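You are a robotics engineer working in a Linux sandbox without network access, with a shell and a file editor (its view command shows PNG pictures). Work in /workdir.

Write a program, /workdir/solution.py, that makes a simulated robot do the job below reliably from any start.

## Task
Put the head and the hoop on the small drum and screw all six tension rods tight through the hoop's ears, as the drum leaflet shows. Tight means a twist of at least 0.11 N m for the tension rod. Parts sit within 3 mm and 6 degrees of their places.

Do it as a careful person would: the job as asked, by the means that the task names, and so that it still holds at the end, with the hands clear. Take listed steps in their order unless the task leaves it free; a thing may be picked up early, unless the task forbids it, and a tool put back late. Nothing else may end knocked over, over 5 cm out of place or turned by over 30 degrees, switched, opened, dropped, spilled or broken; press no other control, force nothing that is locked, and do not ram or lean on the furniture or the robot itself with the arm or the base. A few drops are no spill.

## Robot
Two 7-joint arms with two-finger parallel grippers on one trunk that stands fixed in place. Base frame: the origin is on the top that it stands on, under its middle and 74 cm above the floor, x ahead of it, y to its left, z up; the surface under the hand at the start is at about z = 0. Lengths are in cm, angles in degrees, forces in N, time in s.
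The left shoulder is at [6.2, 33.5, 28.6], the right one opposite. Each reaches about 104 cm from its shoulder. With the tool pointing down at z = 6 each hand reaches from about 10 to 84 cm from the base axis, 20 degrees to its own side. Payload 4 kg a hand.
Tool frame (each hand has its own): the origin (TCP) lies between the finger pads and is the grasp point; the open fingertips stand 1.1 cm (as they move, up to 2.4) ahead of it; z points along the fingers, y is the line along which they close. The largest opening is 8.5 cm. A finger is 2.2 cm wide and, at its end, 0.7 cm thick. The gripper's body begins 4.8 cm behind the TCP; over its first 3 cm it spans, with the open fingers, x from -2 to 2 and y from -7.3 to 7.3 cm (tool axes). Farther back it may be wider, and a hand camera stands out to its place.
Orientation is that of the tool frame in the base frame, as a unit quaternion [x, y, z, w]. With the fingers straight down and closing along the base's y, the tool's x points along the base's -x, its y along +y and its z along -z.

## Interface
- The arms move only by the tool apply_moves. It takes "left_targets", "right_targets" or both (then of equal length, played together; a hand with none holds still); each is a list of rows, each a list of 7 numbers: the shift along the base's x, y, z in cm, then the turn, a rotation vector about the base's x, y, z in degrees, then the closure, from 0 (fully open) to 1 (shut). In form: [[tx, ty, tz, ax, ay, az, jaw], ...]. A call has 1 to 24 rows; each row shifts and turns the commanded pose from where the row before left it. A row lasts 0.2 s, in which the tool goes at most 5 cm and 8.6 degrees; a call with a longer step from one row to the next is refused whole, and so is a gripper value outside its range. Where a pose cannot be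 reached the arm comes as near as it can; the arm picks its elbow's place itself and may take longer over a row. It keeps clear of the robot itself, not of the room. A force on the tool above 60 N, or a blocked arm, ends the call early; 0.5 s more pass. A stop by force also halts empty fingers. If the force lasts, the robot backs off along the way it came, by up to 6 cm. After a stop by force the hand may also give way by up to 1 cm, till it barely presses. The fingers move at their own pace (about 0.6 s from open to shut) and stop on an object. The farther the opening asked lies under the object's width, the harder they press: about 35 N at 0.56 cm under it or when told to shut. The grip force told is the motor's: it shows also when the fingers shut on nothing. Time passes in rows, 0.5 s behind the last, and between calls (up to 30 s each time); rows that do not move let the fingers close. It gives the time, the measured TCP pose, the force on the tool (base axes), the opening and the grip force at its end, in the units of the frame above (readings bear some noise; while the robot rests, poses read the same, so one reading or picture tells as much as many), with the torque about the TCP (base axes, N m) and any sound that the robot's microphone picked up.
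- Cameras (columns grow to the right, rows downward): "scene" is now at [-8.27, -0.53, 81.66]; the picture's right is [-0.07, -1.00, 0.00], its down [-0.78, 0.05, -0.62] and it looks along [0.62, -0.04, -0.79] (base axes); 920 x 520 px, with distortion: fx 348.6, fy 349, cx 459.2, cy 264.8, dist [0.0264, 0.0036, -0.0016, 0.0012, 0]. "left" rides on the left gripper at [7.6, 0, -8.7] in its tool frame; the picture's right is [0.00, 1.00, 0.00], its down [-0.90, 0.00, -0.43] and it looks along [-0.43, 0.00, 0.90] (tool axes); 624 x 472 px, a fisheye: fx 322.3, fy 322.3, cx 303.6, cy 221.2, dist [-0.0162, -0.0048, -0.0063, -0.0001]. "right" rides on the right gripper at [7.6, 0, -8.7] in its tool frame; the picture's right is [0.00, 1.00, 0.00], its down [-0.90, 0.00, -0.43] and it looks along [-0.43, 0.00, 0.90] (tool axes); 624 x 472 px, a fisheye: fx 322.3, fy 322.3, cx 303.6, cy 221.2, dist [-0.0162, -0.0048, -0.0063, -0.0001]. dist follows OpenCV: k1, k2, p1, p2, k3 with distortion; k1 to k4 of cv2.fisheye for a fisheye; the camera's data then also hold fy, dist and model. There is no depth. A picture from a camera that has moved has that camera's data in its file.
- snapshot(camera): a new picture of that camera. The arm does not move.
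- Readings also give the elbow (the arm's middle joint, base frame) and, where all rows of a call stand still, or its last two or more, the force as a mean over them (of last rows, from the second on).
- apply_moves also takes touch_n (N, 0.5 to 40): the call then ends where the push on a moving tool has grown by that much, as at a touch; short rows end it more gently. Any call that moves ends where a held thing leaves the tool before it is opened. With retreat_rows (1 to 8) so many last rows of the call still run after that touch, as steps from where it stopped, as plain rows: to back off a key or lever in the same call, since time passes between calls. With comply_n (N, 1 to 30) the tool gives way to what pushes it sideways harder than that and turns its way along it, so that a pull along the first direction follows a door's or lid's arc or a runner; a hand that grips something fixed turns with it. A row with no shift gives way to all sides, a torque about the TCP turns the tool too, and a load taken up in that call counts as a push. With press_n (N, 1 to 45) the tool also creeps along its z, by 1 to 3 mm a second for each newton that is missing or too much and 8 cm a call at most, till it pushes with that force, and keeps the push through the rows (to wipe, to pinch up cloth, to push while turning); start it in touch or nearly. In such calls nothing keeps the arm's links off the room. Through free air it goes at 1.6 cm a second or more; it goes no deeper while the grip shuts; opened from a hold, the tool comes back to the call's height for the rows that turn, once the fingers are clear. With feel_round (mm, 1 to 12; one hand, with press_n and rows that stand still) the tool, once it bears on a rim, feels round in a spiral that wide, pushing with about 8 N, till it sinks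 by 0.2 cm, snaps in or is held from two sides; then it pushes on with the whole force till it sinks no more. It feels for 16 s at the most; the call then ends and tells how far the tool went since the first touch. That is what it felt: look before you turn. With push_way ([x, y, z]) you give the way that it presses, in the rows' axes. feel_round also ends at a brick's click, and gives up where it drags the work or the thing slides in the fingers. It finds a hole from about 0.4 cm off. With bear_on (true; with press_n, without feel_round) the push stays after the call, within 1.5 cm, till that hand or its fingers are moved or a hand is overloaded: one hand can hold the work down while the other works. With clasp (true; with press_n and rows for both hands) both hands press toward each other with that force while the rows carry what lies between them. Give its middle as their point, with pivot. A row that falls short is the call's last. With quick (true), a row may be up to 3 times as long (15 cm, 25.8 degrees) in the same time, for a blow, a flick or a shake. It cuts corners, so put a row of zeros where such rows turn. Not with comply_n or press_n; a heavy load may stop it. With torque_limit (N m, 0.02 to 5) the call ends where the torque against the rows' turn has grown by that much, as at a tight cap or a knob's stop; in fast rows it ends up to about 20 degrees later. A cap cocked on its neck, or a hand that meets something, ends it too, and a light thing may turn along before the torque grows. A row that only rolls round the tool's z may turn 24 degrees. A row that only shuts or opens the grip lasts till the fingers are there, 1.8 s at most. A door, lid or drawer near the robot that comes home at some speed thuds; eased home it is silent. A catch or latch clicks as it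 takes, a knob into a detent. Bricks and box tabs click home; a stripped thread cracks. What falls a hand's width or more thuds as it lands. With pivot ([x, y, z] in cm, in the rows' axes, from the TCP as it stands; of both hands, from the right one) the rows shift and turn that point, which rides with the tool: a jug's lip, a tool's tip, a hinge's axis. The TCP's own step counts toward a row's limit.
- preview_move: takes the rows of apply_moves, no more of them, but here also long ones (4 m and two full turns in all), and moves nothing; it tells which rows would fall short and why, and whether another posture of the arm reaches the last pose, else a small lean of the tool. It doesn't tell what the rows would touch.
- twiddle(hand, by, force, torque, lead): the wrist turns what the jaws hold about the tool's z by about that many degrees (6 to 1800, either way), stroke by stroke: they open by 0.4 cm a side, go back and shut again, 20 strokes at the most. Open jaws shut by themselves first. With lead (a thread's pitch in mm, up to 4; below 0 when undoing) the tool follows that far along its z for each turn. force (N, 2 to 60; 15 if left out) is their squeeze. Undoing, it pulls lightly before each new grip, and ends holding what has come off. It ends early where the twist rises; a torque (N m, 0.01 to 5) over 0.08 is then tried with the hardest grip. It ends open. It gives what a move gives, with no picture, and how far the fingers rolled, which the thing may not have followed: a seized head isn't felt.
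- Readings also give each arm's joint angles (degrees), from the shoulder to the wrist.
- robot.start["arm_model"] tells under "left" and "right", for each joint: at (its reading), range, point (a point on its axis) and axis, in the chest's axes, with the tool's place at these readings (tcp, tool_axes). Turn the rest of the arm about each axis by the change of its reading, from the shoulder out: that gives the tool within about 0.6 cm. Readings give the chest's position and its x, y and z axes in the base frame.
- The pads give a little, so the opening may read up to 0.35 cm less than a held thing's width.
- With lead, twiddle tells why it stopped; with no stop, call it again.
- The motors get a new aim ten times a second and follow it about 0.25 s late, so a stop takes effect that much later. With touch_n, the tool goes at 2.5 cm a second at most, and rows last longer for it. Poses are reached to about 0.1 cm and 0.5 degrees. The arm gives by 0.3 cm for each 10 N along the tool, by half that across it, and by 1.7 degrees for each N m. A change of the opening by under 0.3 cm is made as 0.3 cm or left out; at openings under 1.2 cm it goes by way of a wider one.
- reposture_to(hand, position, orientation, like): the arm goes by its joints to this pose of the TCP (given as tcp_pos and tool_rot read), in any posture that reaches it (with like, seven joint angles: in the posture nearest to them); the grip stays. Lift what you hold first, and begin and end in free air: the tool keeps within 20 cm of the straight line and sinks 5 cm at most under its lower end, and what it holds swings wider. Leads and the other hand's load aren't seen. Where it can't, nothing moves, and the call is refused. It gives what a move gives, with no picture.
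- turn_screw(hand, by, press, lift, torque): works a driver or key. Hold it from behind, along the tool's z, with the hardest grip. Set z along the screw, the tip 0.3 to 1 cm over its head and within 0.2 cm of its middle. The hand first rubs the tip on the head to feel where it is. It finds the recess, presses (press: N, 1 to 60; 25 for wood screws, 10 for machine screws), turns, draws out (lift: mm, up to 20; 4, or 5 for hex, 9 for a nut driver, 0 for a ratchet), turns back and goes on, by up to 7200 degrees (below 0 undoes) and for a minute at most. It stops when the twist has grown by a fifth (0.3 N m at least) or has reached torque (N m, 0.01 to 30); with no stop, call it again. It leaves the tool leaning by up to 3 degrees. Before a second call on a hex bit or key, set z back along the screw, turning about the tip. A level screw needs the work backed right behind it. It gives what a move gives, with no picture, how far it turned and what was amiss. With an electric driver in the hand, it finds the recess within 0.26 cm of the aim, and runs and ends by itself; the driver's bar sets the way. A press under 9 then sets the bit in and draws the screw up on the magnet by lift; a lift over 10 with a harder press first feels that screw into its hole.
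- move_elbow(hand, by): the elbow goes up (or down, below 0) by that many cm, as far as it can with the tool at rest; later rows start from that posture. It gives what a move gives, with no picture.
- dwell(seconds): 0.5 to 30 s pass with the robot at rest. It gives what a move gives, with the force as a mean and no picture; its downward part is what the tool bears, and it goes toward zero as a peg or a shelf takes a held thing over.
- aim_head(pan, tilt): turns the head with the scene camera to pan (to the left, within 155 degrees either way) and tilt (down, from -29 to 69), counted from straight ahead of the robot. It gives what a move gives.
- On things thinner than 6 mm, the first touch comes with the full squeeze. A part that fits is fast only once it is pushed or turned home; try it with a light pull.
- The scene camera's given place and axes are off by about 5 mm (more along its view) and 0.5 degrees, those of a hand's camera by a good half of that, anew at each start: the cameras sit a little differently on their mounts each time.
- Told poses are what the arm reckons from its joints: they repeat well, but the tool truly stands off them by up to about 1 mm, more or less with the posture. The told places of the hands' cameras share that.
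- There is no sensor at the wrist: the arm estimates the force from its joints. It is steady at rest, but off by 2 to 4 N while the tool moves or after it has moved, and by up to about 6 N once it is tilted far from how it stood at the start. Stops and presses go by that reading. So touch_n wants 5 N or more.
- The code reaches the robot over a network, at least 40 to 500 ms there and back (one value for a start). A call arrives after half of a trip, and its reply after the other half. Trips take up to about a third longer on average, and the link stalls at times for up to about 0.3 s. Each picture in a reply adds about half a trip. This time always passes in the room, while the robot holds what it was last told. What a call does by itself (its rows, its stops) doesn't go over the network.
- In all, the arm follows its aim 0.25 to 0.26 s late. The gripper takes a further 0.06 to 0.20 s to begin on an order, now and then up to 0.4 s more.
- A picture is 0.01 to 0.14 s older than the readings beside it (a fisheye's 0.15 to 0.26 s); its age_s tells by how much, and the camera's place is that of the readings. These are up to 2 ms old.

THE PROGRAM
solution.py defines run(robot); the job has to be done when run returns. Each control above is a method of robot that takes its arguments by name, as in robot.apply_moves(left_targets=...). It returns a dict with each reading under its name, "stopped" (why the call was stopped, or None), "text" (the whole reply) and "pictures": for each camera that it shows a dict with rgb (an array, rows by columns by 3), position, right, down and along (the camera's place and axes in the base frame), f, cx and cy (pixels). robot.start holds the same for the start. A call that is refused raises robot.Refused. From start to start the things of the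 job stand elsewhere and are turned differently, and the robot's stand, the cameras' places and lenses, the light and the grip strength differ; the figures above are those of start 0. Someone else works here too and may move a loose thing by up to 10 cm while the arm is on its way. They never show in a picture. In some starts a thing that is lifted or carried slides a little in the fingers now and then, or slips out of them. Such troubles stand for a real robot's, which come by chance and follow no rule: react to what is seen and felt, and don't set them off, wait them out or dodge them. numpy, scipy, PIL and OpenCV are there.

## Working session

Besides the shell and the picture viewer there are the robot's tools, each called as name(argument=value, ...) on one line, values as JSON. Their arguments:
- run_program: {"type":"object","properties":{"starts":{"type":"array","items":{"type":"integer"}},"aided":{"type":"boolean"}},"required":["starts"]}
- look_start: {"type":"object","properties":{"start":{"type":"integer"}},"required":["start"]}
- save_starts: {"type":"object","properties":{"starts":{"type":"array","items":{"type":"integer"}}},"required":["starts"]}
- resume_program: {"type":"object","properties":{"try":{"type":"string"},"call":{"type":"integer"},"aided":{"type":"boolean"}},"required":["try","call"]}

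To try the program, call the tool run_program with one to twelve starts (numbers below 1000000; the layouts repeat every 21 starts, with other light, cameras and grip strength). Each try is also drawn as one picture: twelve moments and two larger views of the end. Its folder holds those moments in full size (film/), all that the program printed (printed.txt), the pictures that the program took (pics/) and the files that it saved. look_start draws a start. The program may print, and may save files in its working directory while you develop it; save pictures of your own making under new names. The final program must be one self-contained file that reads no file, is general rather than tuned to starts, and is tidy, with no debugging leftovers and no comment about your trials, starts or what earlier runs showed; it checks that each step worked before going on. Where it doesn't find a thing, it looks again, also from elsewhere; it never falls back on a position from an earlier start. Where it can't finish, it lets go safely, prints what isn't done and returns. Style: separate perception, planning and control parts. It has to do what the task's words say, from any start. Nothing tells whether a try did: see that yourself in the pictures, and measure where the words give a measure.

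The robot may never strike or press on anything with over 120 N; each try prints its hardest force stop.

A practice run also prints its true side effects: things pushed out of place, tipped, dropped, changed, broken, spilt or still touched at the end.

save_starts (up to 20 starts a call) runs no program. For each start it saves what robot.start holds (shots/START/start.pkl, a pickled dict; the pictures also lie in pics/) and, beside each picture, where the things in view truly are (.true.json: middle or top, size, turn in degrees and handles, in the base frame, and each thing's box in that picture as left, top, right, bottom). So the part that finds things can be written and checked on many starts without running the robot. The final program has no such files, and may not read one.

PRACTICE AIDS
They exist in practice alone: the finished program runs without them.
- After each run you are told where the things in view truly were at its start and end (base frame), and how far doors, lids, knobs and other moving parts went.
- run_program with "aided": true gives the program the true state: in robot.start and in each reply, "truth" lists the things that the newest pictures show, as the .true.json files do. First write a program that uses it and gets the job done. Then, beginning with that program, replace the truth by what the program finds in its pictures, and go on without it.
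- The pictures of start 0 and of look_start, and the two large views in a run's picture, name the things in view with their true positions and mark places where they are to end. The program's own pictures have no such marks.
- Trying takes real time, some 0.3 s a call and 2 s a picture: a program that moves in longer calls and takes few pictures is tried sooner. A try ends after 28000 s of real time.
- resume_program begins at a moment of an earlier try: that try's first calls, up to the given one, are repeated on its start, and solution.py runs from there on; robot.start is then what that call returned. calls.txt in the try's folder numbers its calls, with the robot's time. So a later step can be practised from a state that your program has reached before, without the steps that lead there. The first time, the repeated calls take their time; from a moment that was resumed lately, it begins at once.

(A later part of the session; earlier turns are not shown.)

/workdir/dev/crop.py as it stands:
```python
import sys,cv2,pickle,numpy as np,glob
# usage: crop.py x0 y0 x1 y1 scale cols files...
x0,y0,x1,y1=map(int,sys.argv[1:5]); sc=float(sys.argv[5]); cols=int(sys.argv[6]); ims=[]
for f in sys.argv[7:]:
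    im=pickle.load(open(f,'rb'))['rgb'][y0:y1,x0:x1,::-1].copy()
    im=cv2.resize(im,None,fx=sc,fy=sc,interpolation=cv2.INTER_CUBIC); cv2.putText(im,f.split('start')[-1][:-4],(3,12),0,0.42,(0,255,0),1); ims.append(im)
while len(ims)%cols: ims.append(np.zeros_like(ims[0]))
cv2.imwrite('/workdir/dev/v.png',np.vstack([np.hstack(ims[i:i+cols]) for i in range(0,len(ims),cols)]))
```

run_program(starts=[3,5,7,8,9,10,11,12,13,14,15,17], aided=true)

```text
start 3: the program ran to its end; ended at 314 s after 229 calls; force stops 0; side effects: none; picture: runs/014_start3/film.png
truly, at the start (base frame, cm): drum head middle [47.0, -17.0, 4.5], turned 90.0 degrees; drum hoop middle [47.0, 34.0, 2.1], turned 90.0 degrees; tension rod middle [63.8, -6.5, 4.7], turned -180.0 degrees; tension rod middle [63.8, -13.0, 4.7], turned -180.0 degrees; tension rod middle [63.8, -19.5, 4.7], turned -180.0 degrees; tension rod middle [63.8, 23.5, 4.7], turned -180.0 degrees; tension rod middle [63.8, 30.0, 4.7], turned -180.0 degrees; tension rod middle [63.8, 36.5, 4.7], turned -180.0 degrees; small drum shell middle [50.0, 8.5, 5.3], turned 90.0 degrees; small drum tray middle [52.0, 8.5, 2.5], turned 90.0 degrees; drum leaflet middle [19.3, -0.2, 13.3], turned 82.0 degrees
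truly, at the end (base frame, cm): drum head middle [50.0, 8.2, 9.0], turned 89.0 degrees; drum hoop middle [49.9, 8.2, 10.1], turned 90.0 degrees; tension rod middle [49.9, -1.1, 10.1], turned -101.0 degrees; tension rod middle [41.9, 3.7, 10.1], turned -101.0 degrees; tension rod middle [58.0, 3.5, 10.1], turned -100.0 degrees; tension rod middle [50.1, 17.5, 10.1], turned -120.0 degrees; tension rod middle [58.1, 12.8, 10.1], turned -131.0 degrees; tension rod middle [42.0, 13.0, 10.1], turned -121.0 degrees; small drum shell middle [50.0, 8.2, 5.3], turned 89.0 degrees; small drum tray middle [52.0, 8.5, 2.5], turned 90.0 degrees; drum leaflet middle [19.3, -0.2, 13.3], turned 82.0 degrees; reel deck zero button middle [59.2, -57.5, 15.4], slid to -0.0 (shut 0.0, open 0.2)
truly, parts that move: reel deck zero button slides from 0 (shut) to 2 (open) mm: -0 at the start, -0 to -0 on the way, -0 at the end; reel deck stop button slides from 0 (shut) to 2 (open) mm: -0 at the start, -0 to -0 on the way, -0 at the end; reel deck play button slides from 0 (shut) to 2 (open) mm: -0 at the start, -0 to -0 on the way, -0 at the end; reel deck wind button slides from 0 (shut) to 2 (open) mm: -0 at the start, -0 to -0 on the way, -0 at the end; reel deck rewind button slides from 0 (shut) to 2 (open) mm: -0 at the start, -0 to -0 on the way, -0 at the end
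rod right -90 z 14.12 [50.0, -1.1, 10.1] [6.9, 13.4] 0 shell [50.0, 8.2, 5.3] 90.0 E [ 22. -12.  61.]
rod right -150 z 14.06 [41.9, 3.5, 10.1] [6.9, 13.4] 0 shell [49.9, 8.2, 5.3] 90.0 E [ 17. -11.  63.]
rod right -30 z 14.07 [58.0, 3.5, 10.1] [6.9, 13.4] 0 shell [50.0, 8.2, 5.3] 89.0 E [ 29. -10.  55.]

start 5: the program ran to its end; ended at 364 s after 229 calls; force stops 0; side effects: none; picture: runs/014_start5/film.png
truly, at the start (base frame, cm): drum head middle [47.0, -17.0, 4.5], turned 90.0 degrees; drum hoop middle [47.0, 34.0, 2.1], turned 90.0 degrees; tension rod middle [63.8, -6.5, 4.7], turned -180.0 degrees; tension rod middle [63.8, -13.0, 4.7], turned -180.0 degrees; tension rod middle [63.8, -19.5, 4.7], turned -180.0 degrees; tension rod middle [63.8, 23.5, 4.7], turned -180.0 degrees; tension rod middle [63.8, 30.0, 4.7], turned -180.0 degrees; tension rod middle [63.8, 36.5, 4.7], turned -180.0 degrees; drum leaflet middle [19.9, 0.9, 13.3], turned 100.0 degrees; small drum shell middle [50.0, 8.5, 5.3], turned 90.0 degrees; reel deck zero button middle [59.2, -57.5, 15.4], slid to -0.0 (shut 0.0, open 0.2); reel deck stop button middle [63.4, -57.5, 15.4], slid to -0.0 (shut 0.0, open 0.2); reel deck play button middle [67.6, -57.5, 15.4], slid to -0.0 (shut 0.0, open 0.2); small drum tray middle [52.0, 8.5, 2.5], turned 90.0 degrees; reel deck wind button middle [71.8, -57.5, 15.4], slid to -0.0 (shut 0.0, open 0.2)
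truly, at the end (base frame, cm): drum head middle [49.8, 8.5, 9.0], turned 88.0 degrees; drum hoop middle [49.8, 8.6, 10.1], turned 89.0 degrees; tension rod middle [49.6, -0.7, 10.1], turned -101.0 degrees; tension rod middle [41.6, 4.1, 10.1], turned -101.0 degrees; tension rod middle [57.7, 3.7, 10.1], turned -100.0 degrees; tension rod middle [50.0, 17.9, 10.1], turned -121.0 degrees; tension rod middle [58.0, 13.0, 10.1], turned -131.0 degrees; tension rod middle [41.9, 13.4, 10.1], turned -120.0 degrees; small drum shell middle [49.8, 8.6, 5.3], turned 89.0 degrees; small drum tray middle [52.0, 8.5, 2.5], turned 90.0 degrees; drum leaflet middle [19.9, 0.9, 13.3], turned 100.0 degrees; reel deck zero button middle [59.2, -57.5, 15.4], slid to -0.0 (shut 0.0, open 0.2)
truly, parts that move: reel deck zero button slides from 0 (shut) to 2 (open) mm: -0 at the start, -0 to -0 on the way, -0 at the end; reel deck stop button slides from 0 (shut) to 2 (open) mm: -0 at the start, -0 to -0 on the way, -0 at the end; reel deck play button slides from 0 (shut) to 2 (open) mm: -0 at the start, -0 to -0 on the way, -0 at the end; reel deck wind button slides from 0 (shut) to 2 (open) mm: -0 at the start, -0 to -0 on the way, -0 at the end; reel deck rewind button slides from 0 (shut) to 2 (open) mm: -0 at the start, -0 to -0 on the way, -0 at the end
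rod right -90 z 13.96 [50.0, -0.8, 10.1] [6.9, 13.4] 0 shell [50.0, 8.5, 5.3] 90.0 E [ 22. -12.  61.]
rod right -150 z 14.02 [41.7, 4.0, 10.1] [6.9, 13.4] 0 shell [49.8, 8.6, 5.3] 89.0 E [ 17. -11.  63.]
rod right -30 z 14.01 [57.7, 3.7, 10.1] [6.9, 13.4] 0 shell [49.8, 8.6, 5.3] 89.0 E [29. -9. 55.]

start 7: the program ran to its end; ended at 300 s after 229 calls; force stops 0; side effects: none; picture: runs/014_start7/film.png
truly, at the start (base frame, cm): drum head middle [42.0, -32.0, 4.5], turned 90.0 degrees; drum hoop middle [42.0, 19.0, 2.1], turned 90.0 degrees; tension rod middle [58.8, -21.5, 4.7], turned -180.0 degrees; tension rod middle [58.8, -28.0, 4.7], turned -180.0 degrees; tension rod middle [58.8, -34.5, 4.7], turned -180.0 degrees; tension rod middle [58.8, 8.5, 4.7], turned -180.0 degrees; tension rod middle [58.8, 15.0, 4.7], turned -180.0 degrees; tension rod middle [58.8, 21.5, 4.7], turned -180.0 degrees; small drum shell middle [45.0, -6.5, 5.3], turned 90.0 degrees; small drum tray middle [47.0, -6.5, 2.5], turned 90.0 degrees; reel deck zero button middle [54.2, -72.5, 15.4], slid to -0.0 (shut 0.0, open 0.2); reel deck stop button middle [58.4, -72.5, 15.4], slid to -0.0 (shut 0.0, open 0.2); reel deck play button middle [62.6, -72.5, 15.4], slid to -0.0 (shut 0.0, open 0.2); reel deck wind button middle [66.8, -72.5, 15.4], slid to -0.0 (shut 0.0, open 0.2); reel deck rewind button middle [71.0, -72.5, 15.4], slid to -0.0 (shut 0.0, open 0.2); drum leaflet middle [16.4, -1.6, 13.3], turned 92.0 degrees
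truly, at the end (base frame, cm): drum head middle [45.0, -6.4, 9.0], turned 90.0 degrees; drum hoop middle [45.0, -6.5, 10.1], turned 91.0 degrees; tension rod middle [45.0, -15.8, 10.1], turned -100.0 degrees; tension rod middle [36.9, -11.1, 10.1], turned -100.0 degrees; tension rod middle [53.1, -11.1, 10.1], turned -100.0 degrees; tension rod middle [44.9, 2.8, 10.1], turned -120.0 degrees; tension rod middle [53.0, -1.8, 10.1], turned -130.0 degrees; tension rod middle [36.9, -1.8, 10.1], turned -120.0 degrees; small drum shell middle [45.0, -6.5, 5.3], turned 90.0 degrees; small drum tray middle [47.0, -6.5, 2.5], turned 90.0 degrees; drum leaflet middle [16.4, -1.6, 13.3], turned 92.0 degrees; reel deck zero button middle [54.2, -72.5, 15.4], slid to -0.0 (shut 0.0, open 0.2)
truly, parts that move: reel deck zero button slides from 0 (shut) to 2 (open) mm: -0 at the start, -0 to -0 on the way, -0 at the end; reel deck stop button slides from 0 (shut) to 2 (open) mm: -0 at the start, -0 to -0 on the way, -0 at the end; reel deck play button slides from 0 (shut) to 2 (open) mm: -0 at the start, -0 to -0 on the way, -0 at the end; reel deck wind button slides from 0 (shut) to 2 (open) mm: -0 at the start, -0 to -0 on the way, -0 at the end; reel deck rewind button slides from 0 (shut) to 2 (open) mm: -0 at the start, -0 to -0 on the way, -0 at the end
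rod right -90 z 14.07 [45.1, -15.8, 10.1] [6.9, 13.4] 0 shell [45.0, -6.5, 5.3] 90.0 E [ 19. -24.  68.]
rod right -150 z 14.02 [36.9, -11.0, 10.1] [6.9, 13.4] 0 shell [45.0, -6.4, 5.3] 90.0 E [ 13. -23.  69.]
rod right -30 z 14.05 [53.1, -11.1, 10.1] [6.9, 13.4] 0 shell [45.0, -6.5, 5.3] 90.0 E [ 23. -15.  62.]

start 8: the program ran to its end; ended at 323 s after 229 calls; force stops 0; side effects: none; picture: runs/014_start8/film.png
truly, at the start (base frame, cm): drum head middle [47.0, -27.0, 4.5], turned 90.0 degrees; drum hoop middle [47.0, 24.0, 2.1], turned 90.0 degrees; tension rod middle [63.8, -16.5, 4.7], turned -180.0 degrees; tension rod middle [63.8, -23.0, 4.7], turned -180.0 degrees; tension rod middle [63.8, -29.5, 4.7], turned -180.0 degrees; tension rod middle [63.8, 13.5, 4.7], turned -180.0 degrees; tension rod middle [63.8, 20.0, 4.7], turned -180.0 degrees; tension rod middle [63.8, 26.5, 4.7], turned -180.0 degrees; small drum shell middle [50.0, -1.5, 5.3], turned 90.0 degrees; small drum tray middle [52.0, -1.5, 2.5], turned 90.0 degrees; drum leaflet middle [21.3, -6.7, 13.3], turned 85.0 degrees
truly, at the end (base frame, cm): drum head middle [50.0, -1.5, 9.0], turned 89.0 degrees; drum hoop middle [50.1, -1.5, 10.1], turned 90.0 degrees; tension rod middle [50.0, -10.8, 10.1], turned -101.0 degrees; tension rod middle [42.0, -6.1, 10.1], turned -100.0 degrees; tension rod middle [58.1, -6.2, 10.1], turned -100.0 degrees; tension rod middle [50.1, 7.8, 10.1], turned -121.0 degrees; tension rod middle [58.1, 3.1, 10.1], turned -131.0 degrees; tension rod middle [42.0, 3.2, 10.1], turned -120.0 degrees; small drum shell middle [50.0, -1.5, 5.3], turned 90.0 degrees; small drum tray middle [52.0, -1.5, 2.5], turned 90.0 degrees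; drum leaflet middle [21.3, -6.7, 13.3], turned 85.0 degrees; reel deck zero button middle [59.2, -67.5, 15.4], slid to -0.0 (shut 0.0, open 0.2)
truly, parts that move: reel deck zero button slides from 0 (shut) to 2 (open) mm: -0 at the start, -0 to -0 on the way, -0 at the end; reel deck stop button slides from 0 (shut) to 2 (open) mm: -0 at the start, -0 to -0 on the way, -0 at the end; reel deck play button slides from 0 (shut) to 2 (open) mm: -0 at the start, -0 to -0 on the way, -0 at the end; reel deck wind button slides from 0 (shut) to 2 (open) mm: -0 at the start, -0 to -0 on the way, -0 at the end; reel deck rewind button slides from 0 (shut) to 2 (open) mm: -0 at the start, -0 to -0 on the way, -0 at the end
rod right -90 z 14.12 [50.0, -10.8, 10.1] [6.9, 13.4] 0 shell [50.0, -1.5, 5.3] 90.0 E [ 22. -19.  65.]
rod right -150 z 14.02 [41.9, -6.1, 10.1] [6.9, 13.4] 0 shell [50.0, -1.5, 5.3] 90.0 E [ 17. -18.  66.]
rod right -30 z 14.02 [58.1, -6.2, 10.1] [6.9, 13.4] 0 shell [50.0, -1.5, 5.3] 90.0 E [ 28. -14.  59.]

start 9: the program ran to its end; ended at 311 s after 233 calls; force stops 0; side effects: none; picture: runs/014_start9/film.png
truly, at the start (base frame, cm): drum head middle [47.0, -27.0, 4.5], turned 90.0 degrees; drum hoop middle [47.0, 24.0, 2.1], turned 90.0 degrees; tension rod middle [63.8, -16.5, 4.7], turned -180.0 degrees; tension rod middle [63.8, -23.0, 4.7], turned -180.0 degrees; tension rod middle [63.8, -29.5, 4.7], turned -180.0 degrees; tension rod middle [63.8, 13.5, 4.7], turned -180.0 degrees; tension rod middle [63.8, 20.0, 4.7], turned -180.0 degrees; tension rod middle [63.8, 26.5, 4.7], turned -180.0 degrees; small drum shell middle [50.0, -1.5, 5.3], turned 90.0 degrees; small drum tray middle [52.0, -1.5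, 2.5], turned 90.0 degrees; drum leaflet middle [20.7, -2.3, 13.3], turned 94.0 degrees
truly, at the end (base frame, cm): drum head middle [50.2, -1.6, 9.0], turned 90.0 degrees; drum hoop middle [50.3, -1.6, 10.1], turned 90.0 degrees; tension rod middle [50.3, -10.9, 10.1], turned -100.0 degrees; tension rod middle [42.2, -6.3, 10.1], turned -101.0 degrees; tension rod middle [58.3, -6.2, 10.1], turned -100.0 degrees; tension rod middle [50.2, 7.7, 10.1], turned -120.0 degrees; tension rod middle [58.3, 3.1, 10.1], turned -130.0 degrees; tension rod middle [42.2, 3.0, 10.1], turned -121.0 degrees; small drum shell middle [50.3, -1.6, 5.3], turned 90.0 degrees; small drum tray middle [52.0, -1.5, 2.5], turned 90.0 degrees; drum leaflet middle [20.7, -2.3, 13.3], turned 94.0 degrees; reel deck zero button middle [59.2, -67.5, 15.4], slid to -0.0 (shut 0.0, open 0.2)
truly, parts that move: reel deck zero button slides from 0 (shut) to 2 (open) mm: -0 at the start, -0 to -0 on the way, -0 at the end; reel deck stop button slides from 0 (shut) to 2 (open) mm: -0 at the start, -0 to -0 on the way, -0 at the end; reel deck play button slides from 0 (shut) to 2 (open) mm: -0 at the start, -0 to -0 on the way, -0 at the end; reel deck wind button slides from 0 (shut) to 2 (open) mm: -0 at the start, -0 to -0 on the way, -0 at the end; reel deck rewind button slides from 0 (shut) to 2 (open) mm: -0 at the start, -0 to -0 on the way, -0 at the end
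DISTURBED hoop [46.5, 22.4, 2.1] 90.0 0
rod right -90 z 13.99 [50.1, -10.8, 10.1] [6.9, 13.4] 0 shell [50.0, -1.5, 5.3] 90.0 E [ 23. -19.  65.]
rod right -150 z 14.0 [42.1, -6.3, 10.1] [6.9, 13.4] 0 shell [50.1, -1.5, 5.3] 91.0 E [ 17. -18.  67.]
rod right -30 z 14.19 [58.3, -6.2, 10.1] [6.9, 13.4] 0 shell [50.3, -1.6, 5.3] 90.0 E [ 28. -14.  59.]

start 10: the program ran to its end; ended at 295 s after 229 calls; force stops 0; side effects: none; picture: runs/014_start10/film.png
truly, at the start (base frame, cm): drum head middle [42.0, -32.0, 4.5], turned 90.0 degrees; drum hoop middle [42.0, 19.0, 2.1], turned 90.0 degrees; tension rod middle [58.8, -21.5, 4.7], turned -180.0 degrees; tension rod middle [58.8, -28.0, 4.7], turned -180.0 degrees; tension rod middle [58.8, -34.5, 4.7], turned -180.0 degrees; tension rod middle [58.8, 8.5, 4.7], turned -180.0 degrees; tension rod middle [58.8, 15.0, 4.7], turned -180.0 degrees; tension rod middle [58.8, 21.5, 4.7], turned -180.0 degrees; reel deck zero button middle [54.2, -72.5, 15.4], slid to -0.0 (shut 0.0, open 0.2); reel deck stop button middle [58.4, -72.5, 15.4], slid to -0.0 (shut 0.0, open 0.2); reel deck play button middle [62.6, -72.5, 15.4], slid to -0.0 (shut 0.0, open 0.2); small drum shell middle [45.0, -6.5, 5.3], turned 90.0 degrees; reel deck wind button middle [66.8, -72.5, 15.4], slid to -0.0 (shut 0.0, open 0.2); reel deck rewind button middle [71.0, -72.5, 15.4], slid to -0.0 (shut 0.0, open 0.2); small drum tray middle [47.0, -6.5, 2.5], turned 90.0 degrees; drum leaflet middle [16.8, -1.1, 13.3], turned 91.0 degrees
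truly, at the end (base frame, cm): drum head middle [45.0, -6.4, 9.0], turned 90.0 degrees; drum hoop middle [44.9, -6.3, 10.1], turned 90.0 degrees; tension rod middle [45.0, -15.6, 10.1], turned -100.0 degrees; tension rod middle [37.0, -11.0, 10.2], turned -1.0 degrees; tension rod middle [53.1, -11.0, 10.1], turned -100.0 degrees; tension rod middle [45.0, 3.0, 10.1], turned -120.0 degrees; tension rod middle [53.0, -1.7, 10.1], turned -130.0 degrees; tension rod middle [36.9, -1.7, 10.1], turned -120.0 degrees; small drum shell middle [45.0, -6.3, 5.3], turned 90.0 degrees; small drum tray middle [47.0, -6.5, 2.5], turned 90.0 degrees; drum leaflet middle [16.8, -1.1, 13.3], turned 91.0 degrees; reel deck zero button middle [54.2, -72.5, 15.4], slid to -0.0 (shut 0.0, open 0.2)
truly, parts that move: reel deck zero button slides from 0 (shut) to 2 (open) mm: -0 at the start, -0 to -0 on the way, -0 at the end; reel deck stop button slides from 0 (shut) to 2 (open) mm: -0 at the start, -0 to -0 on the way, -0 at the end; reel deck play button slides from 0 (shut) to 2 (open) mm: -0 at the start, -0 to -0 on the way, -0 at the end; reel deck wind button slides from 0 (shut) to 2 (open) mm: -0 at the start, -0 to -0 on the way, -0 at the end; reel deck rewind button slides from 0 (shut) to 2 (open) mm: -0 at the start, -0 to -0 on the way, -0 at the end
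rod right -90 z 14.03 [45.0, -15.7, 10.1] [6.9, 13.4] 0 shell [45.0, -6.4, 5.3] 90.0 E [ 19. -24.  68.]
rod right -150 z 14.08 [37.0, -11.1, 10.2] [6.9, 13.4] 0 shell [45.0, -6.4, 5.3] 90.0 E [ 15. -26.  69.]
rod right -30 z 14.08 [53.1, -11.0, 10.1] [6.9, 13.4] 0 shell [45.0, -6.3, 5.3] 90.0 E [ 24. -16.  63.]

start 11: the program ran to its end; ended at 310 s after 229 calls; force stops 0; side effects: none; picture: runs/014_start11/film.png
truly, at the start (base frame, cm): drum head middle [47.0, -27.0, 4.5], turned 90.0 degrees; drum hoop middle [47.0, 24.0, 2.1], turned 90.0 degrees; tension rod middle [63.8, -16.5, 4.7], turned -180.0 degrees; tension rod middle [63.8, -23.0, 4.7], turned -180.0 degrees; tension rod middle [63.8, -29.5, 4.7], turned -180.0 degrees; tension rod middle [63.8, 13.5, 4.7], turned -180.0 degrees; tension rod middle [63.8, 20.0, 4.7], turned -180.0 degrees; tension rod middle [63.8, 26.5, 4.7], turned -180.0 degrees; small drum shell middle [50.0, -1.5, 5.3], turned 90.0 degrees; small drum tray middle [52.0, -1.5, 2.5], turned 90.0 degrees; drum leaflet middle [21.1, -5.2, 13.3], turned 92.0 degrees; reel deck zero button middle [59.2, -67.5, 15.4], slid to -0.0 (shut 0.0, open 0.2); reel deck stop button middle [63.4, -67.5, 15.4], slid to -0.0 (shut 0.0, open 0.2)
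truly, at the end (base frame, cm): drum head middle [50.0, -1.6, 9.0], turned 89.0 degrees; drum hoop middle [50.0, -1.6, 10.1], turned 90.0 degrees; tension rod middle [50.0, -10.9, 10.1], turned -100.0 degrees; tension rod middle [42.0, -6.2, 10.1], turned -100.0 degrees; tension rod middle [58.1, -6.2, 10.1], turned -100.0 degrees; tension rod middle [50.0, 7.7, 10.1], turned -120.0 degrees; tension rod middle [58.1, 3.1, 10.1], turned -130.0 degrees; tension rod middle [42.0, 3.1, 10.1], turned -120.0 degrees; small drum shell middle [50.0, -1.6, 5.3], turned 90.0 degrees; small drum tray middle [52.0, -1.5, 2.5], turned 90.0 degrees; drum leaflet middle [21.1, -5.2, 13.3], turned 92.0 degrees; reel deck zero button middle [59.2, -67.5, 15.4], slid to -0.0 (shut 0.0, open 0.2)
truly, parts that move: reel deck zero button slides from 0 (shut) to 2 (open) mm: -0 at the start, -0 to -0 on the way, -0 at the end; reel deck stop button slides from 0 (shut) to 2 (open) mm: -0 at the start, -0 to -0 on the way, -0 at the end; reel deck play button slides from 0 (shut) to 2 (open) mm: -0 at the start, -0 to -0 on the way, -0 at the end; reel deck wind button slides from 0 (shut) to 2 (open) mm: -0 at the start, -0 to -0 on the way, -0 at the end; reel deck rewind button slides from 0 (shut) to 2 (open) mm: -0 at the start, -0 to -0 on the way, -0 at the end
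rod in hand drumlook left 90 None [-0.1   0.06  4.32] 1 [46.9, 14.2, 15.7] 0.81
rod right -90 z 14.19 [50.0, -10.8, 10.1] [6.9, 13.4] 0 shell [50.0, -1.5, 5.3] 90.0 E [ 22. -19.  65.]
rod right -150 z 14.0 [42.0, -6.2, 10.1] [6.9, 13.4] 0 shell [50.1, -1.5, 5.3] 90.0 E [ 17. -18.  66.]
rod right -30 z 14.06 [58.1, -6.2, 10.1] [6.9, 13.4] 0 shell [50.0, -1.6, 5.3] 90.0 E [ 28. -14.  59.]

start 12: the program ran to its end; ended at 334 s after 233 calls; force stops 0; side effects: none; picture: runs/014_start12/film.png
truly, at the start (base frame, cm): drum head middle [47.0, -27.0, 4.5], turned 90.0 degrees; drum hoop middle [47.0, 24.0, 2.1], turned 90.0 degrees; tension rod middle [63.8, -16.5, 4.7], turned -180.0 degrees; tension rod middle [63.8, -23.0, 4.7], turned -180.0 degrees; tension rod middle [63.8, -29.5, 4.7], turned -180.0 degrees; tension rod middle [63.8, 13.5, 4.7], turned -180.0 degrees; tension rod middle [63.8, 20.0, 4.7], turned -180.0 degrees; tension rod middle [63.8, 26.5, 4.7], turned -180.0 degrees; small drum shell middle [50.0, -1.5, 5.3], turned 90.0 degrees; small drum tray middle [52.0, -1.5, 2.5], turned 90.0 degrees; drum leaflet middle [24.0, -8.6, 13.3], turned 89.0 degrees; reel deck zero button middle [59.2, -67.5, 15.4], slid to -0.0 (shut 0.0, open 0.2)
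truly, at the end (base frame, cm): drum head middle [50.0, -1.6, 9.0], turned 89.0 degrees; drum hoop middle [50.0, -1.6, 10.1], turned 88.0 degrees; tension rod middle [49.8, -10.9, 10.1], turned -102.0 degrees; tension rod middle [41.9, -6.0, 10.1], turned -102.0 degrees; tension rod middle [58.0, -6.5, 10.1], turned -101.0 degrees; tension rod middle [50.3, 7.7, 10.1], turned -122.0 degrees; tension rod middle [58.2, 2.8, 10.1], turned -131.0 degrees; tension rod middle [42.1, 3.3, 10.1], turned -120.0 degrees; small drum shell middle [50.1, -1.6, 5.3], turned 88.0 degrees; small drum tray middle [52.0, -1.5, 2.5], turned 90.0 degrees; drum leaflet middle [24.0, -8.6, 13.3], turned 89.0 degrees; reel deck zero button middle [59.2, -67.5, 15.4], slid to -0.0 (shut 0.0, open 0.2)
truly, parts that move: reel deck zero button slides from 0 (shut) to 2 (open) mm: -0 at the start, -0 to -0 on the way, -0 at the end; reel deck stop button slides from 0 (shut) to 2 (open) mm: -0 at the start, -0 to -0 on the way, -0 at the end; reel deck play button slides from 0 (shut) to 2 (open) mm: -0 at the start, -0 to -0 on the way, -0 at the end; reel deck wind button slides from 0 (shut) to 2 (open) mm: -0 at the start, -0 to -0 on the way, -0 at the end; reel deck rewind button slides from 0 (shut) to 2 (open) mm: -0 at the start, -0 to -0 on the way, -0 at the end
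DISTURBED hoop [44.5, 16.2, 2.1] 91.0 0
rod right -90 z 14.05 [50.0, -10.9, 10.1] [6.9, 13.4] 0 shell [50.0, -1.6, 5.3] 90.0 E [ 22. -19.  65.]
rod right -150 z 14.07 [41.8, -6.2, 10.1] [6.9, 13.4] 0 shell [50.0, -1.6, 5.3] 89.0 E [ 16. -18.  66.]
rod right -30 z 14.13 [58.0, -6.5, 10.1] [6.9, 13.4] 0 shell [50.1, -1.6, 5.3] 88.0 E [ 28. -14.  59.]

start 13: the program ran to its end; ended at 322 s after 229 calls; force stops 0; side effects: none; picture: runs/014_start13/film.png
truly, at the start (base frame, cm): drum head middle [47.0, -27.0, 4.5], turned 90.0 degrees; drum hoop middle [47.0, 24.0, 2.1], turned 90.0 degrees; tension rod middle [63.8, -16.5, 4.7], turned -180.0 degrees; tension rod middle [63.8, -23.0, 4.7], turned -180.0 degrees; tension rod middle [63.8, -29.5, 4.7], turned -180.0 degrees; tension rod middle [63.8, 13.5, 4.7], turned -180.0 degrees; tension rod middle [63.8, 20.0, 4.7], turned -180.0 degrees; tension rod middle [63.8, 26.5, 4.7], turned -180.0 degrees; small drum shell middle [50.0, -1.5, 5.3], turned 90.0 degrees; small drum tray middle [52.0, -1.5, 2.5], turned 90.0 degrees; drum leaflet middle [20.7, -3.2, 13.3], turned 85.0 degrees; reel deck zero button middle [59.2, -67.5, 15.4], slid to -0.0 (shut 0.0, open 0.2); reel deck stop button middle [63.4, -67.5, 15.4], slid to -0.0 (shut 0.0, open 0.2)
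truly, at the end (base frame, cm): drum head middle [49.9, -1.7, 9.0], turned 87.0 degrees; drum hoop middle [49.9, -1.7, 10.1], turned 87.0 degrees; tension rod middle [49.5, -10.9, 10.1], turned -102.0 degrees; tension rod middle [41.7, -5.9, 10.1], turned -101.0 degrees; tension rod middle [57.8, -6.7, 10.1], turned -100.0 degrees; tension rod middle [50.4, 7.6, 10.1], turned -123.0 degrees; tension rod middle [58.2, 2.6, 10.1], turned -131.0 degrees; tension rod middle [42.1, 3.4, 10.1], turned -121.0 degrees; small drum shell middle [49.9, -1.6, 5.3], turned 87.0 degrees; small drum tray middle [52.0, -1.5, 2.5], turned 90.0 degrees; drum leaflet middle [20.7, -3.2, 13.3], turned 85.0 degrees; reel deck zero button middle [59.2, -67.5, 15.4], slid to -0.0 (shut 0.0, open 0.2)
truly, parts that move: reel deck zero button slides from 0 (shut) to 2 (open) mm: -0 at the start, -0 to -0 on the way, -0 at the end; reel deck stop button slides from 0 (shut) to 2 (open) mm: -0 at the start, -0 to -0 on the way, -0 at the end; reel deck play button slides from 0 (shut) to 2 (open) mm: -0 at the start, -0 to -0 on the way, -0 at the end; reel deck wind button slides from 0 (shut) to 2 (open) mm: -0 at the start, -0 to -0 on the way, -0 at the end; reel deck rewind button slides from 0 (shut) to 2 (open) mm: -0 at the start, -0 to -0 on the way, -0 at the end
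rod right -90 z 14.05 [49.8, -10.9, 10.1] [6.9, 13.4] 0 shell [50.0, -1.6, 5.3] 89.0 E [ 22. -19.  65.]
rod right -150 z 14.08 [41.6, -6.0, 10.1] [6.9, 13.4] 0 shell [49.8, -1.6, 5.3] 88.0 E [ 16. -18.  67.]
rod right -30 z 14.05 [57.8, -6.7, 10.1] [6.9, 13.4] 0 shell [49.9, -1.6, 5.3] 87.0 E [ 28. -13.  59.]

start 14: the program ran to its end; ended at 296 s after 229 calls; force stops 0; side effects: none; picture: runs/014_start14/film.png
truly, at the start (base frame, cm): drum head middle [47.0, -37.0, 4.5], turned 90.0 degrees; drum hoop middle [47.0, 14.0, 2.1], turned 90.0 degrees; tension rod middle [63.8, -26.5, 4.7], turned -180.0 degrees; tension rod middle [63.8, -33.0, 4.7], turned -180.0 degrees; tension rod middle [63.8, -39.5, 4.7], turned -180.0 degrees; tension rod middle [63.8, 3.5, 4.7], turned -180.0 degrees; tension rod middle [63.8, 10.0, 4.7], turned -180.0 degrees; tension rod middle [63.8, 16.5, 4.7], turned -180.0 degrees; small drum shell middle [50.0, -11.5, 5.3], turned 90.0 degrees; small drum tray middle [52.0, -11.5, 2.5], turned 90.0 degrees; reel deck zero button middle [59.2, -77.5, 15.4], slid to -0.0 (shut 0.0, open 0.2); drum leaflet middle [20.5, -0.2, 13.3], turned 82.0 degrees; reel deck stop button middle [63.4, -77.5, 15.4], slid to -0.0 (shut 0.0, open 0.2); reel deck play button middle [67.6, -77.5, 15.4], slid to -0.0 (shut 0.0, open 0.2); reel deck wind button middle [71.8, -77.5, 15.4], slid to -0.0 (shut 0.0, open 0.2)
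truly, at the end (base frame, cm): drum head middle [50.0, -11.6, 9.0], turned 90.0 degrees; drum hoop middle [50.1, -11.6, 10.1], turned 90.0 degrees; tension rod middle [50.1, -20.9, 10.1], turned -100.0 degrees; tension rod middle [42.0, -16.2, 10.1], turned -100.0 degrees; tension rod middle [58.1, -16.2, 10.2], turned 7.0 degrees; tension rod middle [50.1, -2.3, 10.1], turned -120.0 degrees; tension rod middle [58.2, -6.9, 10.1], turned -130.0 degrees; tension rod middle [42.1, -6.9, 10.1], turned -120.0 degrees; small drum shell middle [50.1, -11.6, 5.3], turned 90.0 degrees; small drum tray middle [52.0, -11.5, 2.5], turned 90.0 degrees; drum leaflet middle [20.5, -0.2, 13.3], turned 82.0 degrees; reel deck zero button middle [59.2, -77.5, 15.4], slid to -0.0 (shut 0.0, open 0.2)
truly, parts that move: reel deck zero button slides from 0 (shut) to 2 (open) mm: -0 at the start, -0 to -0 on the way, -0 at the end; reel deck stop button slides from 0 (shut) to 2 (open) mm: -0 at the start, -0 to -0 on the way, -0 at the end; reel deck play button slides from 0 (shut) to 2 (open) mm: -0 at the start, -0 to -0 on the way, -0 at the end; reel deck wind button slides from 0 (shut) to 2 (open) mm: -0 at the start, -0 to -0 on the way, -0 at the end; reel deck rewind button slides from 0 (shut) to 2 (open) mm: -0 at the start, -0 to -0 on the way, -0 at the end
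rod right -90 z 14.07 [50.1, -20.8, 10.1] [6.9, 13.4] 0 shell [50.1, -11.5, 5.3] 90.0 E [ 22. -24.  66.]
rod right -150 z 13.97 [42.0, -16.1, 10.1] [6.9, 13.4] 0 shell [50.1, -11.5, 5.3] 90.0 E [ 16. -24.  68.]
rod right -30 z 13.98 [58.1, -16.2, 10.2] [6.9, 13.4] 0 shell [50.1, -11.6, 5.3] 90.0 E [ 30. -25.  62.]

start 15: the program ran to its end; ended at 381 s after 229 calls; force stops 0; side effects: none; picture: runs/014_start15/film.png
truly, at the start (base frame, cm): drum head middle [47.0, -27.0, 4.5], turned 90.0 degrees; drum hoop middle [47.0, 24.0, 2.1], turned 90.0 degrees; tension rod middle [63.8, -16.5, 4.7], turned -180.0 degrees; tension rod middle [63.8, -23.0, 4.7], turned -180.0 degrees; tension rod middle [63.8, -29.5, 4.7], turned -180.0 degrees; tension rod middle [63.8, 13.5, 4.7], turned -180.0 degrees; tension rod middle [63.8, 20.0, 4.7], turned -180.0 degrees; tension rod middle [63.8, 26.5, 4.7], turned -180.0 degrees; drum leaflet middle [21.7, 4.7, 13.3], turned 85.0 degrees; small drum shell middle [50.0, -1.5, 5.3], turned 90.0 degrees; reel deck zero button middle [59.2, -67.5, 15.4], slid to -0.0 (shut 0.0, open 0.2); small drum tray middle [52.0, -1.5, 2.5], turned 90.0 degrees; reel deck stop button middle [63.4, -67.5, 15.4], slid to -0.0 (shut 0.0, open 0.2); reel deck play button middle [67.6, -67.5, 15.4], slid to -0.0 (shut 0.0, open 0.2)
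truly, at the end (base frame, cm): drum head middle [50.0, -1.5, 9.0], turned 90.0 degrees; drum hoop middle [50.0, -1.5, 10.1], turned 90.0 degrees; tension rod middle [50.0, -10.8, 10.1], turned -100.0 degrees; tension rod middle [41.9, -6.2, 10.1], turned -99.0 degrees; tension rod middle [58.1, -6.1, 10.1], turned -100.0 degrees; tension rod middle [49.9, 7.8, 10.1], turned -120.0 degrees; tension rod middle [58.0, 3.2, 10.1], turned -130.0 degrees; tension rod middle [41.9, 3.1, 10.1], turned -120.0 degrees; small drum shell middle [50.0, -1.5, 5.3], turned 90.0 degrees; small drum tray middle [52.0, -1.5, 2.5], turned 90.0 degrees; drum leaflet middle [21.7, 4.7, 13.3], turned 85.0 degrees; reel deck zero button middle [59.2, -67.5, 15.4], slid to -0.0 (shut 0.0, open 0.2)
truly, parts that move: reel deck zero button slides from 0 (shut) to 2 (open) mm: -0 at the start, -0 to -0 on the way, -0 at the end; reel deck stop button slides from 0 (shut) to 2 (open) mm: -0 at the start, -0 to -0 on the way, -0 at the end; reel deck play button slides from 0 (shut) to 2 (open) mm: -0 at the start, -0 to -0 on the way, -0 at the end; reel deck wind button slides from 0 (shut) to 2 (open) mm: -0 at the start, -0 to -0 on the way, -0 at the end; reel deck rewind button slides from 0 (shut) to 2 (open) mm: -0 at the start, -0 to -0 on the way, -0 at the end
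rod right -90 z 14.08 [50.1, -10.8, 10.1] [6.9, 13.4] 0 shell [50.0, -1.5, 5.3] 90.0 E [ 22. -19.  65.]
rod in hand rodlift right -150 None [ 0.05 -0.01  4.26] 1 [63.8, -23.0, 15.8] 0.81
rod right -150 z 14.42 [42.0, -6.1, 10.1] [6.9, 13.4] 0 shell [50.0, -1.5, 5.3] 90.0 E [ 17. -18.  66.]
rod right -30 z 14.02 [58.1, -6.1, 10.1] [6.9, 13.4] 0 shell [50.0, -1.5, 5.3] 90.0 E [ 28. -13.  59.]

start 17: the program ran to its end; ended at 359 s after 229 calls; force stops 0; side effects: none; picture: runs/014_start17/film.png
truly, at the start (base frame, cm): drum head middle [47.0, -32.0, 4.5], turned 90.0 degrees; drum hoop middle [47.0, 19.0, 2.1], turned 90.0 degrees; tension rod middle [63.8, -21.5, 4.7], turned -180.0 degrees; tension rod middle [63.8, -28.0, 4.7], turned -180.0 degrees; tension rod middle [63.8, -34.5, 4.7], turned -180.0 degrees; tension rod middle [63.8, 8.5, 4.7], turned -180.0 degrees; tension rod middle [63.8, 15.0, 4.7], turned -180.0 degrees; tension rod middle [63.8, 21.5, 4.7], turned -180.0 degrees; small drum shell middle [50.0, -6.5, 5.3], turned 90.0 degrees; small drum tray middle [52.0, -6.5, 2.5], turned 90.0 degrees; drum leaflet middle [18.3, -3.7, 13.3], turned 95.0 degrees
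truly, at the end (base frame, cm): drum head middle [50.1, -6.4, 9.0], turned 90.0 degrees; drum hoop middle [50.2, -6.4, 10.1], turned 90.0 degrees; tension rod middle [50.2, -15.7, 10.1], turned -100.0 degrees; tension rod middle [42.1, -11.0, 10.1], turned -100.0 degrees; tension rod middle [58.2, -11.0, 10.1], turned -100.0 degrees; tension rod middle [50.2, 2.9, 10.1], turned -119.0 degrees; tension rod middle [58.2, -1.7, 10.1], turned -130.0 degrees; tension rod middle [42.1, -1.7, 10.1], turned -119.0 degrees; small drum shell middle [50.2, -6.4, 5.3], turned 90.0 degrees; small drum tray middle [52.0, -6.5, 2.5], turned 90.0 degrees; reel deck zero button middle [59.2, -72.5, 15.4], slid to -0.0 (shut 0.0, open 0.2)
truly, parts that move: reel deck zero button slides from 0 (shut) to 2 (open) mm: -0 at the start, -0 to -0 on the way, -0 at the end; reel deck stop button slides from 0 (shut) to 2 (open) mm: -0 at the start, -0 to -0 on the way, -0 at the end; reel deck play button slides from 0 (shut) to 2 (open) mm: -0 at the start, -0 to -0 on the way, -0 at the end; reel deck wind button slides from 0 (shut) to 2 (open) mm: -0 at the start, -0 to -0 on the way, -0 at the end; reel deck rewind button slides from 0 (shut) to 2 (open) mm: -0 at the start, -0 to -0 on the way, -0 at the end
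rod right -90 z 14.03 [50.0, -15.8, 10.1] [6.9, 13.4] 0 shell [50.0, -6.5, 5.3] 90.0 E [ 22. -22.  66.]
rod in hand rodlift right -150 None [ 0.01 -0.03  4.25] 0 [63.9, -28.0, 15.8] 0.8
rod right -150 z 14.37 [42.0, -11.1, 10.1] [6.9, 13.4] 0 shell [50.1, -6.4, 5.3] 90.0 E [ 16. -21.  68.]
rod right -30 z 14.21 [58.2, -11.0, 10.1] [6.9, 13.4] 0 shell [50.2, -6.4, 5.3] 90.0 E [ 28. -16.  60.]
```

```bash
cd /workdir; grep -H "MOVED" runs/014*/log.txt | grep -vE "headlift|headover|headon drum head|hooplift|hoopover|hoopnear|hoopon drum hoop|tension rod" | cut -c10-150; grep -H STOP runs/014*/log.txt | grep -v "force on the tool changed" | cut -c10-120; grep -h "hoop in hand" runs/014*/log.txt | awk '{printf "%s | ", $0} NR%3==0 {print ""}' | sed 's/hoop in hand None//g'; grep -h placed runs/014*/log.txt | awk '{printf "%s | ", $0} NR%5==0 {print ""}' | sed 's/placed//g'
```

```text
start12/log.txt:   MOVED hoopup drum hoop [47.0, 24.0, 2.1] -> [44.5, 16.2, 2.1] 91.0 0
start13/log.txt:   MOVED rodout small drum shell [49.9, -1.6, 5.3] -> [49.8, -1.6, 5.3] 88.0 0
start3/log.txt:   MOVED rodout drum head [50.0, 8.5, 9.0] -> [50.0, 8.2, 9.0] 90.0 0
start3/log.txt:   MOVED rodout small drum shell [50.0, 8.5, 5.3] -> [50.0, 8.2, 5.3] 90.0 0
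start9/log.txt:   MOVED hoopup drum hoop [47.0, 24.0, 2.1] -> [46.5, 22.4, 2.1] 90.0 0
start9/log.txt:   MOVED hooplook drum hoop [46.5, 22.4, 2.1] -> [45.1, 17.9, 2.1] 90.0 0
start9/log.txt:   MOVED rodout drum head [50.1, -1.4, 9.0] -> [50.2, -1.6, 9.0] 90.0 0
start9/log.txt:   MOVED rodout drum hoop [50.1, -1.4, 10.1] -> [50.3, -1.6, 10.1] 90.0 0
start9/log.txt:   MOVED rodout small drum shell [50.2, -1.4, 5.3] -> [50.3, -1.6, 5.3] 90.0 0
start10/log.txt:STOP stopped in row 9 (right hand): the torque grew by the amount asked; the commanded pose is 
start10/log.txt:STOP stopped in row 16 (right hand): the torque grew by the amount asked; the commanded pose is
start14/log.txt:STOP stopped in row 8 (right hand): the torque grew by the amount asked; the commanded pose is 
 [ 0.01 -8.    2.45] 0.0 0 |  [-0.   -8.02  2.48] 0.0 1 |  [-0.1  -7.93  2.52] 0.0 1 | 
 [-0.06 -8.06  2.59] 0.0 2 |  [ 0.03 -7.96  2.45] 0.0 1 |  [ 0.06 -8.03  2.52] 0.0 1 | 
 [-0.02 -7.98  2.68] 0.0 2 |  [-0.07 -7.99  2.63] 0.0 1 |  [-0.05 -7.93  2.65] 0.0 2 | 
 [-0.06 -7.95  2.59] 0.0 1 |  [-0.14 -7.98  2.59] 0.0 2 |  [-0.08 -7.94  2.63] 0.0 2 | 
 [-0.03 -8.02  2.51] 0.0 1 |  [-0.05 -8.04  2.47] 0.0 1 |  [-0.03 -8.05  2.55] 0.0 1 | 
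 [-0.01 -8.07  2.47] 0.0 1 |  [-0.   -8.06  2.45] 0.0 1 |  [-0.03 -7.96  2.47] 0.0 1 | 
 [-0.11 -8.03  2.58] 0.0 2 |  [-0.05 -8.01  2.48] 0.0 2 |  [-0.1  -8.14  2.51] 0.0 2 | 
 [-0.03 -7.96  2.62] 0.0 1 |  [-0.02 -7.9   2.7 ] 0.0 1 |  [-0.04 -8.05  2.66] 0.0 1 | 
 [-0.14 -8.03  2.54] 0.0 2 |  [ 0.01 -8.04  2.59] 0.0 2 |  [-0.02 -8.04  2.5 ] 0.0 2 | 
 [-0.06 -7.94  2.64] 0.0 2 |  [-0.06 -7.99  2.69] 0.0 2 |  [ 0.01 -7.97  2.66] 0.0 2 | 
 [-0.08 -7.99  2.57] 0.0 1 |  [ 0.05 -8.    2.52] 0.0 1 |  [ 0.05 -8.04  2.55] 0.0 1 | 
 [ 0.04 -8.01  2.55] 0.0 1 |  [ 0.11 -8.04  2.44] 0.0 1 |  [ 0.13 -8.03  2.5 ] 0.0 1 | 
 head [45.0, -6.5, 9.0] 90.0 0 |  shell [45.0, -6.5, 5.3] 90.0 0 |  hoop [44.9, -6.4, 10.1] 90.0 0 |  head [45.0, -6.5, 9.0] 90.0 0 |  shell [45.0, -6.5, 5.3] 90.0 0 | 
 head [50.0, -1.5, 9.0] 89.0 0 |  shell [50.0, -1.5, 5.3] 90.0 0 |  hoop [50.0, -1.5, 10.1] 90.0 0 |  head [50.0, -1.5, 9.0] 89.0 0 |  shell [50.0, -1.5, 5.3] 90.0 0 | 
 head [49.9, -1.5, 9.0] 90.0 0 |  shell [50.0, -1.5, 5.3] 90.0 0 |  hoop [49.9, -1.5, 10.1] 90.0 0 |  head [49.9, -1.5, 9.0] 90.0 0 |  shell [50.0, -1.5, 5.3] 90.0 0 | 
 head [49.9, -1.5, 9.0] 90.0 0 |  shell [50.0, -1.5, 5.3] 90.0 0 |  hoop [49.9, -1.5, 10.1] 90.0 0 |  head [49.9, -1.5, 9.0] 90.0 0 |  shell [50.0, -1.5, 5.3] 90.0 0 | 
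 head [50.0, -11.5, 9.0] 90.0 0 |  shell [50.0, -11.5, 5.3] 90.0 0 |  hoop [50.1, -11.5, 10.1] 90.0 0 |  head [50.0, -11.5, 9.0] 90.0 0 |  shell [50.0, -11.5, 5.3] 90.0 0 | 
 head [50.0, -1.5, 9.0] 90.0 0 |  shell [50.0, -1.5, 5.3] 90.0 0 |  hoop [50.0, -1.5, 10.1] 90.0 0 |  head [50.0, -1.5, 9.0] 90.0 0 |  shell [50.0, -1.5, 5.3] 90.0 0 | 
 head [50.0, -6.5, 9.0] 90.0 0 |  shell [50.0, -6.5, 5.3] 90.0 0 |  hoop [50.1, -6.5, 10.1] 90.0 0 |  head [50.0, -6.5, 9.0] 90.0 0 |  shell [50.0, -6.5, 5.3] 90.0 0 | 
 head [49.9, 8.5, 9.0] 90.0 0 |  shell [50.0, 8.5, 5.3] 90.0 0 |  hoop [50.0, 8.5, 10.1] 90.0 0 |  head [49.9, 8.5, 9.0] 90.0 0 |  shell [50.0, 8.5, 5.3] 90.0 0 | 
 head [49.9, 8.5, 9.0] 89.0 0 |  shell [50.0, 8.5, 5.3] 90.0 0 |  hoop [50.0, 8.6, 10.1] 90.0 0 |  head [49.9, 8.5, 9.0] 89.0 0 |  shell [50.0, 8.5, 5.3] 90.0 0 | 
 head [44.9, -6.5, 9.0] 90.0 0 |  shell [45.0, -6.5, 5.3] 90.0 0 |  hoop [44.9, -6.6, 10.1] 90.0 0 |  head [44.9, -6.5, 9.0] 90.0 0 |  shell [45.0, -6.5, 5.3] 90.0 0 | 
 head [50.0, -1.5, 9.0] 90.0 0 |  shell [50.0, -1.5, 5.3] 90.0 0 |  hoop [50.0, -1.5, 10.1] 90.0 0 |  head [50.0, -1.5, 9.0] 90.0 0 |  shell [50.0, -1.5, 5.3] 90.0 0 | 
 head [49.9, -1.5, 9.0] 90.0 0 |  shell [50.0, -1.5, 5.3] 90.0 0 |  hoop [49.9, -1.5, 10.1] 90.0 0 |  head [49.9, -1.5, 9.0] 90.0 0 |  shell [50.0, -1.5, 5.3] 90.0 0 | 
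```

```bash
cd /workdir; python dev/crop.py 250 110 370 230 2.6 6 $(for s in 3 5 7 8 9 10 11 12 13 14 15 17; do ls runs/014_start$s/*rodlook_*.pkl | sed -n "$((s%6+1))p"; done); cp dev/v.png dev/v1.png;  python dev/crop.py 250 170 370 310 2.6 6 $(for s in 3 5 7 8 9 10; do ls runs/014_start$s/*rodup_*.pkl | sed -n "$((s%6+1))p"; done); python -c "
import cv2,numpy as np
cv2.imwrite('dev/v.png',np.vstack([cv2.imread('dev/v1.png'),cv2.imread('dev/v.png')]))"
```

```text
(no output)
```

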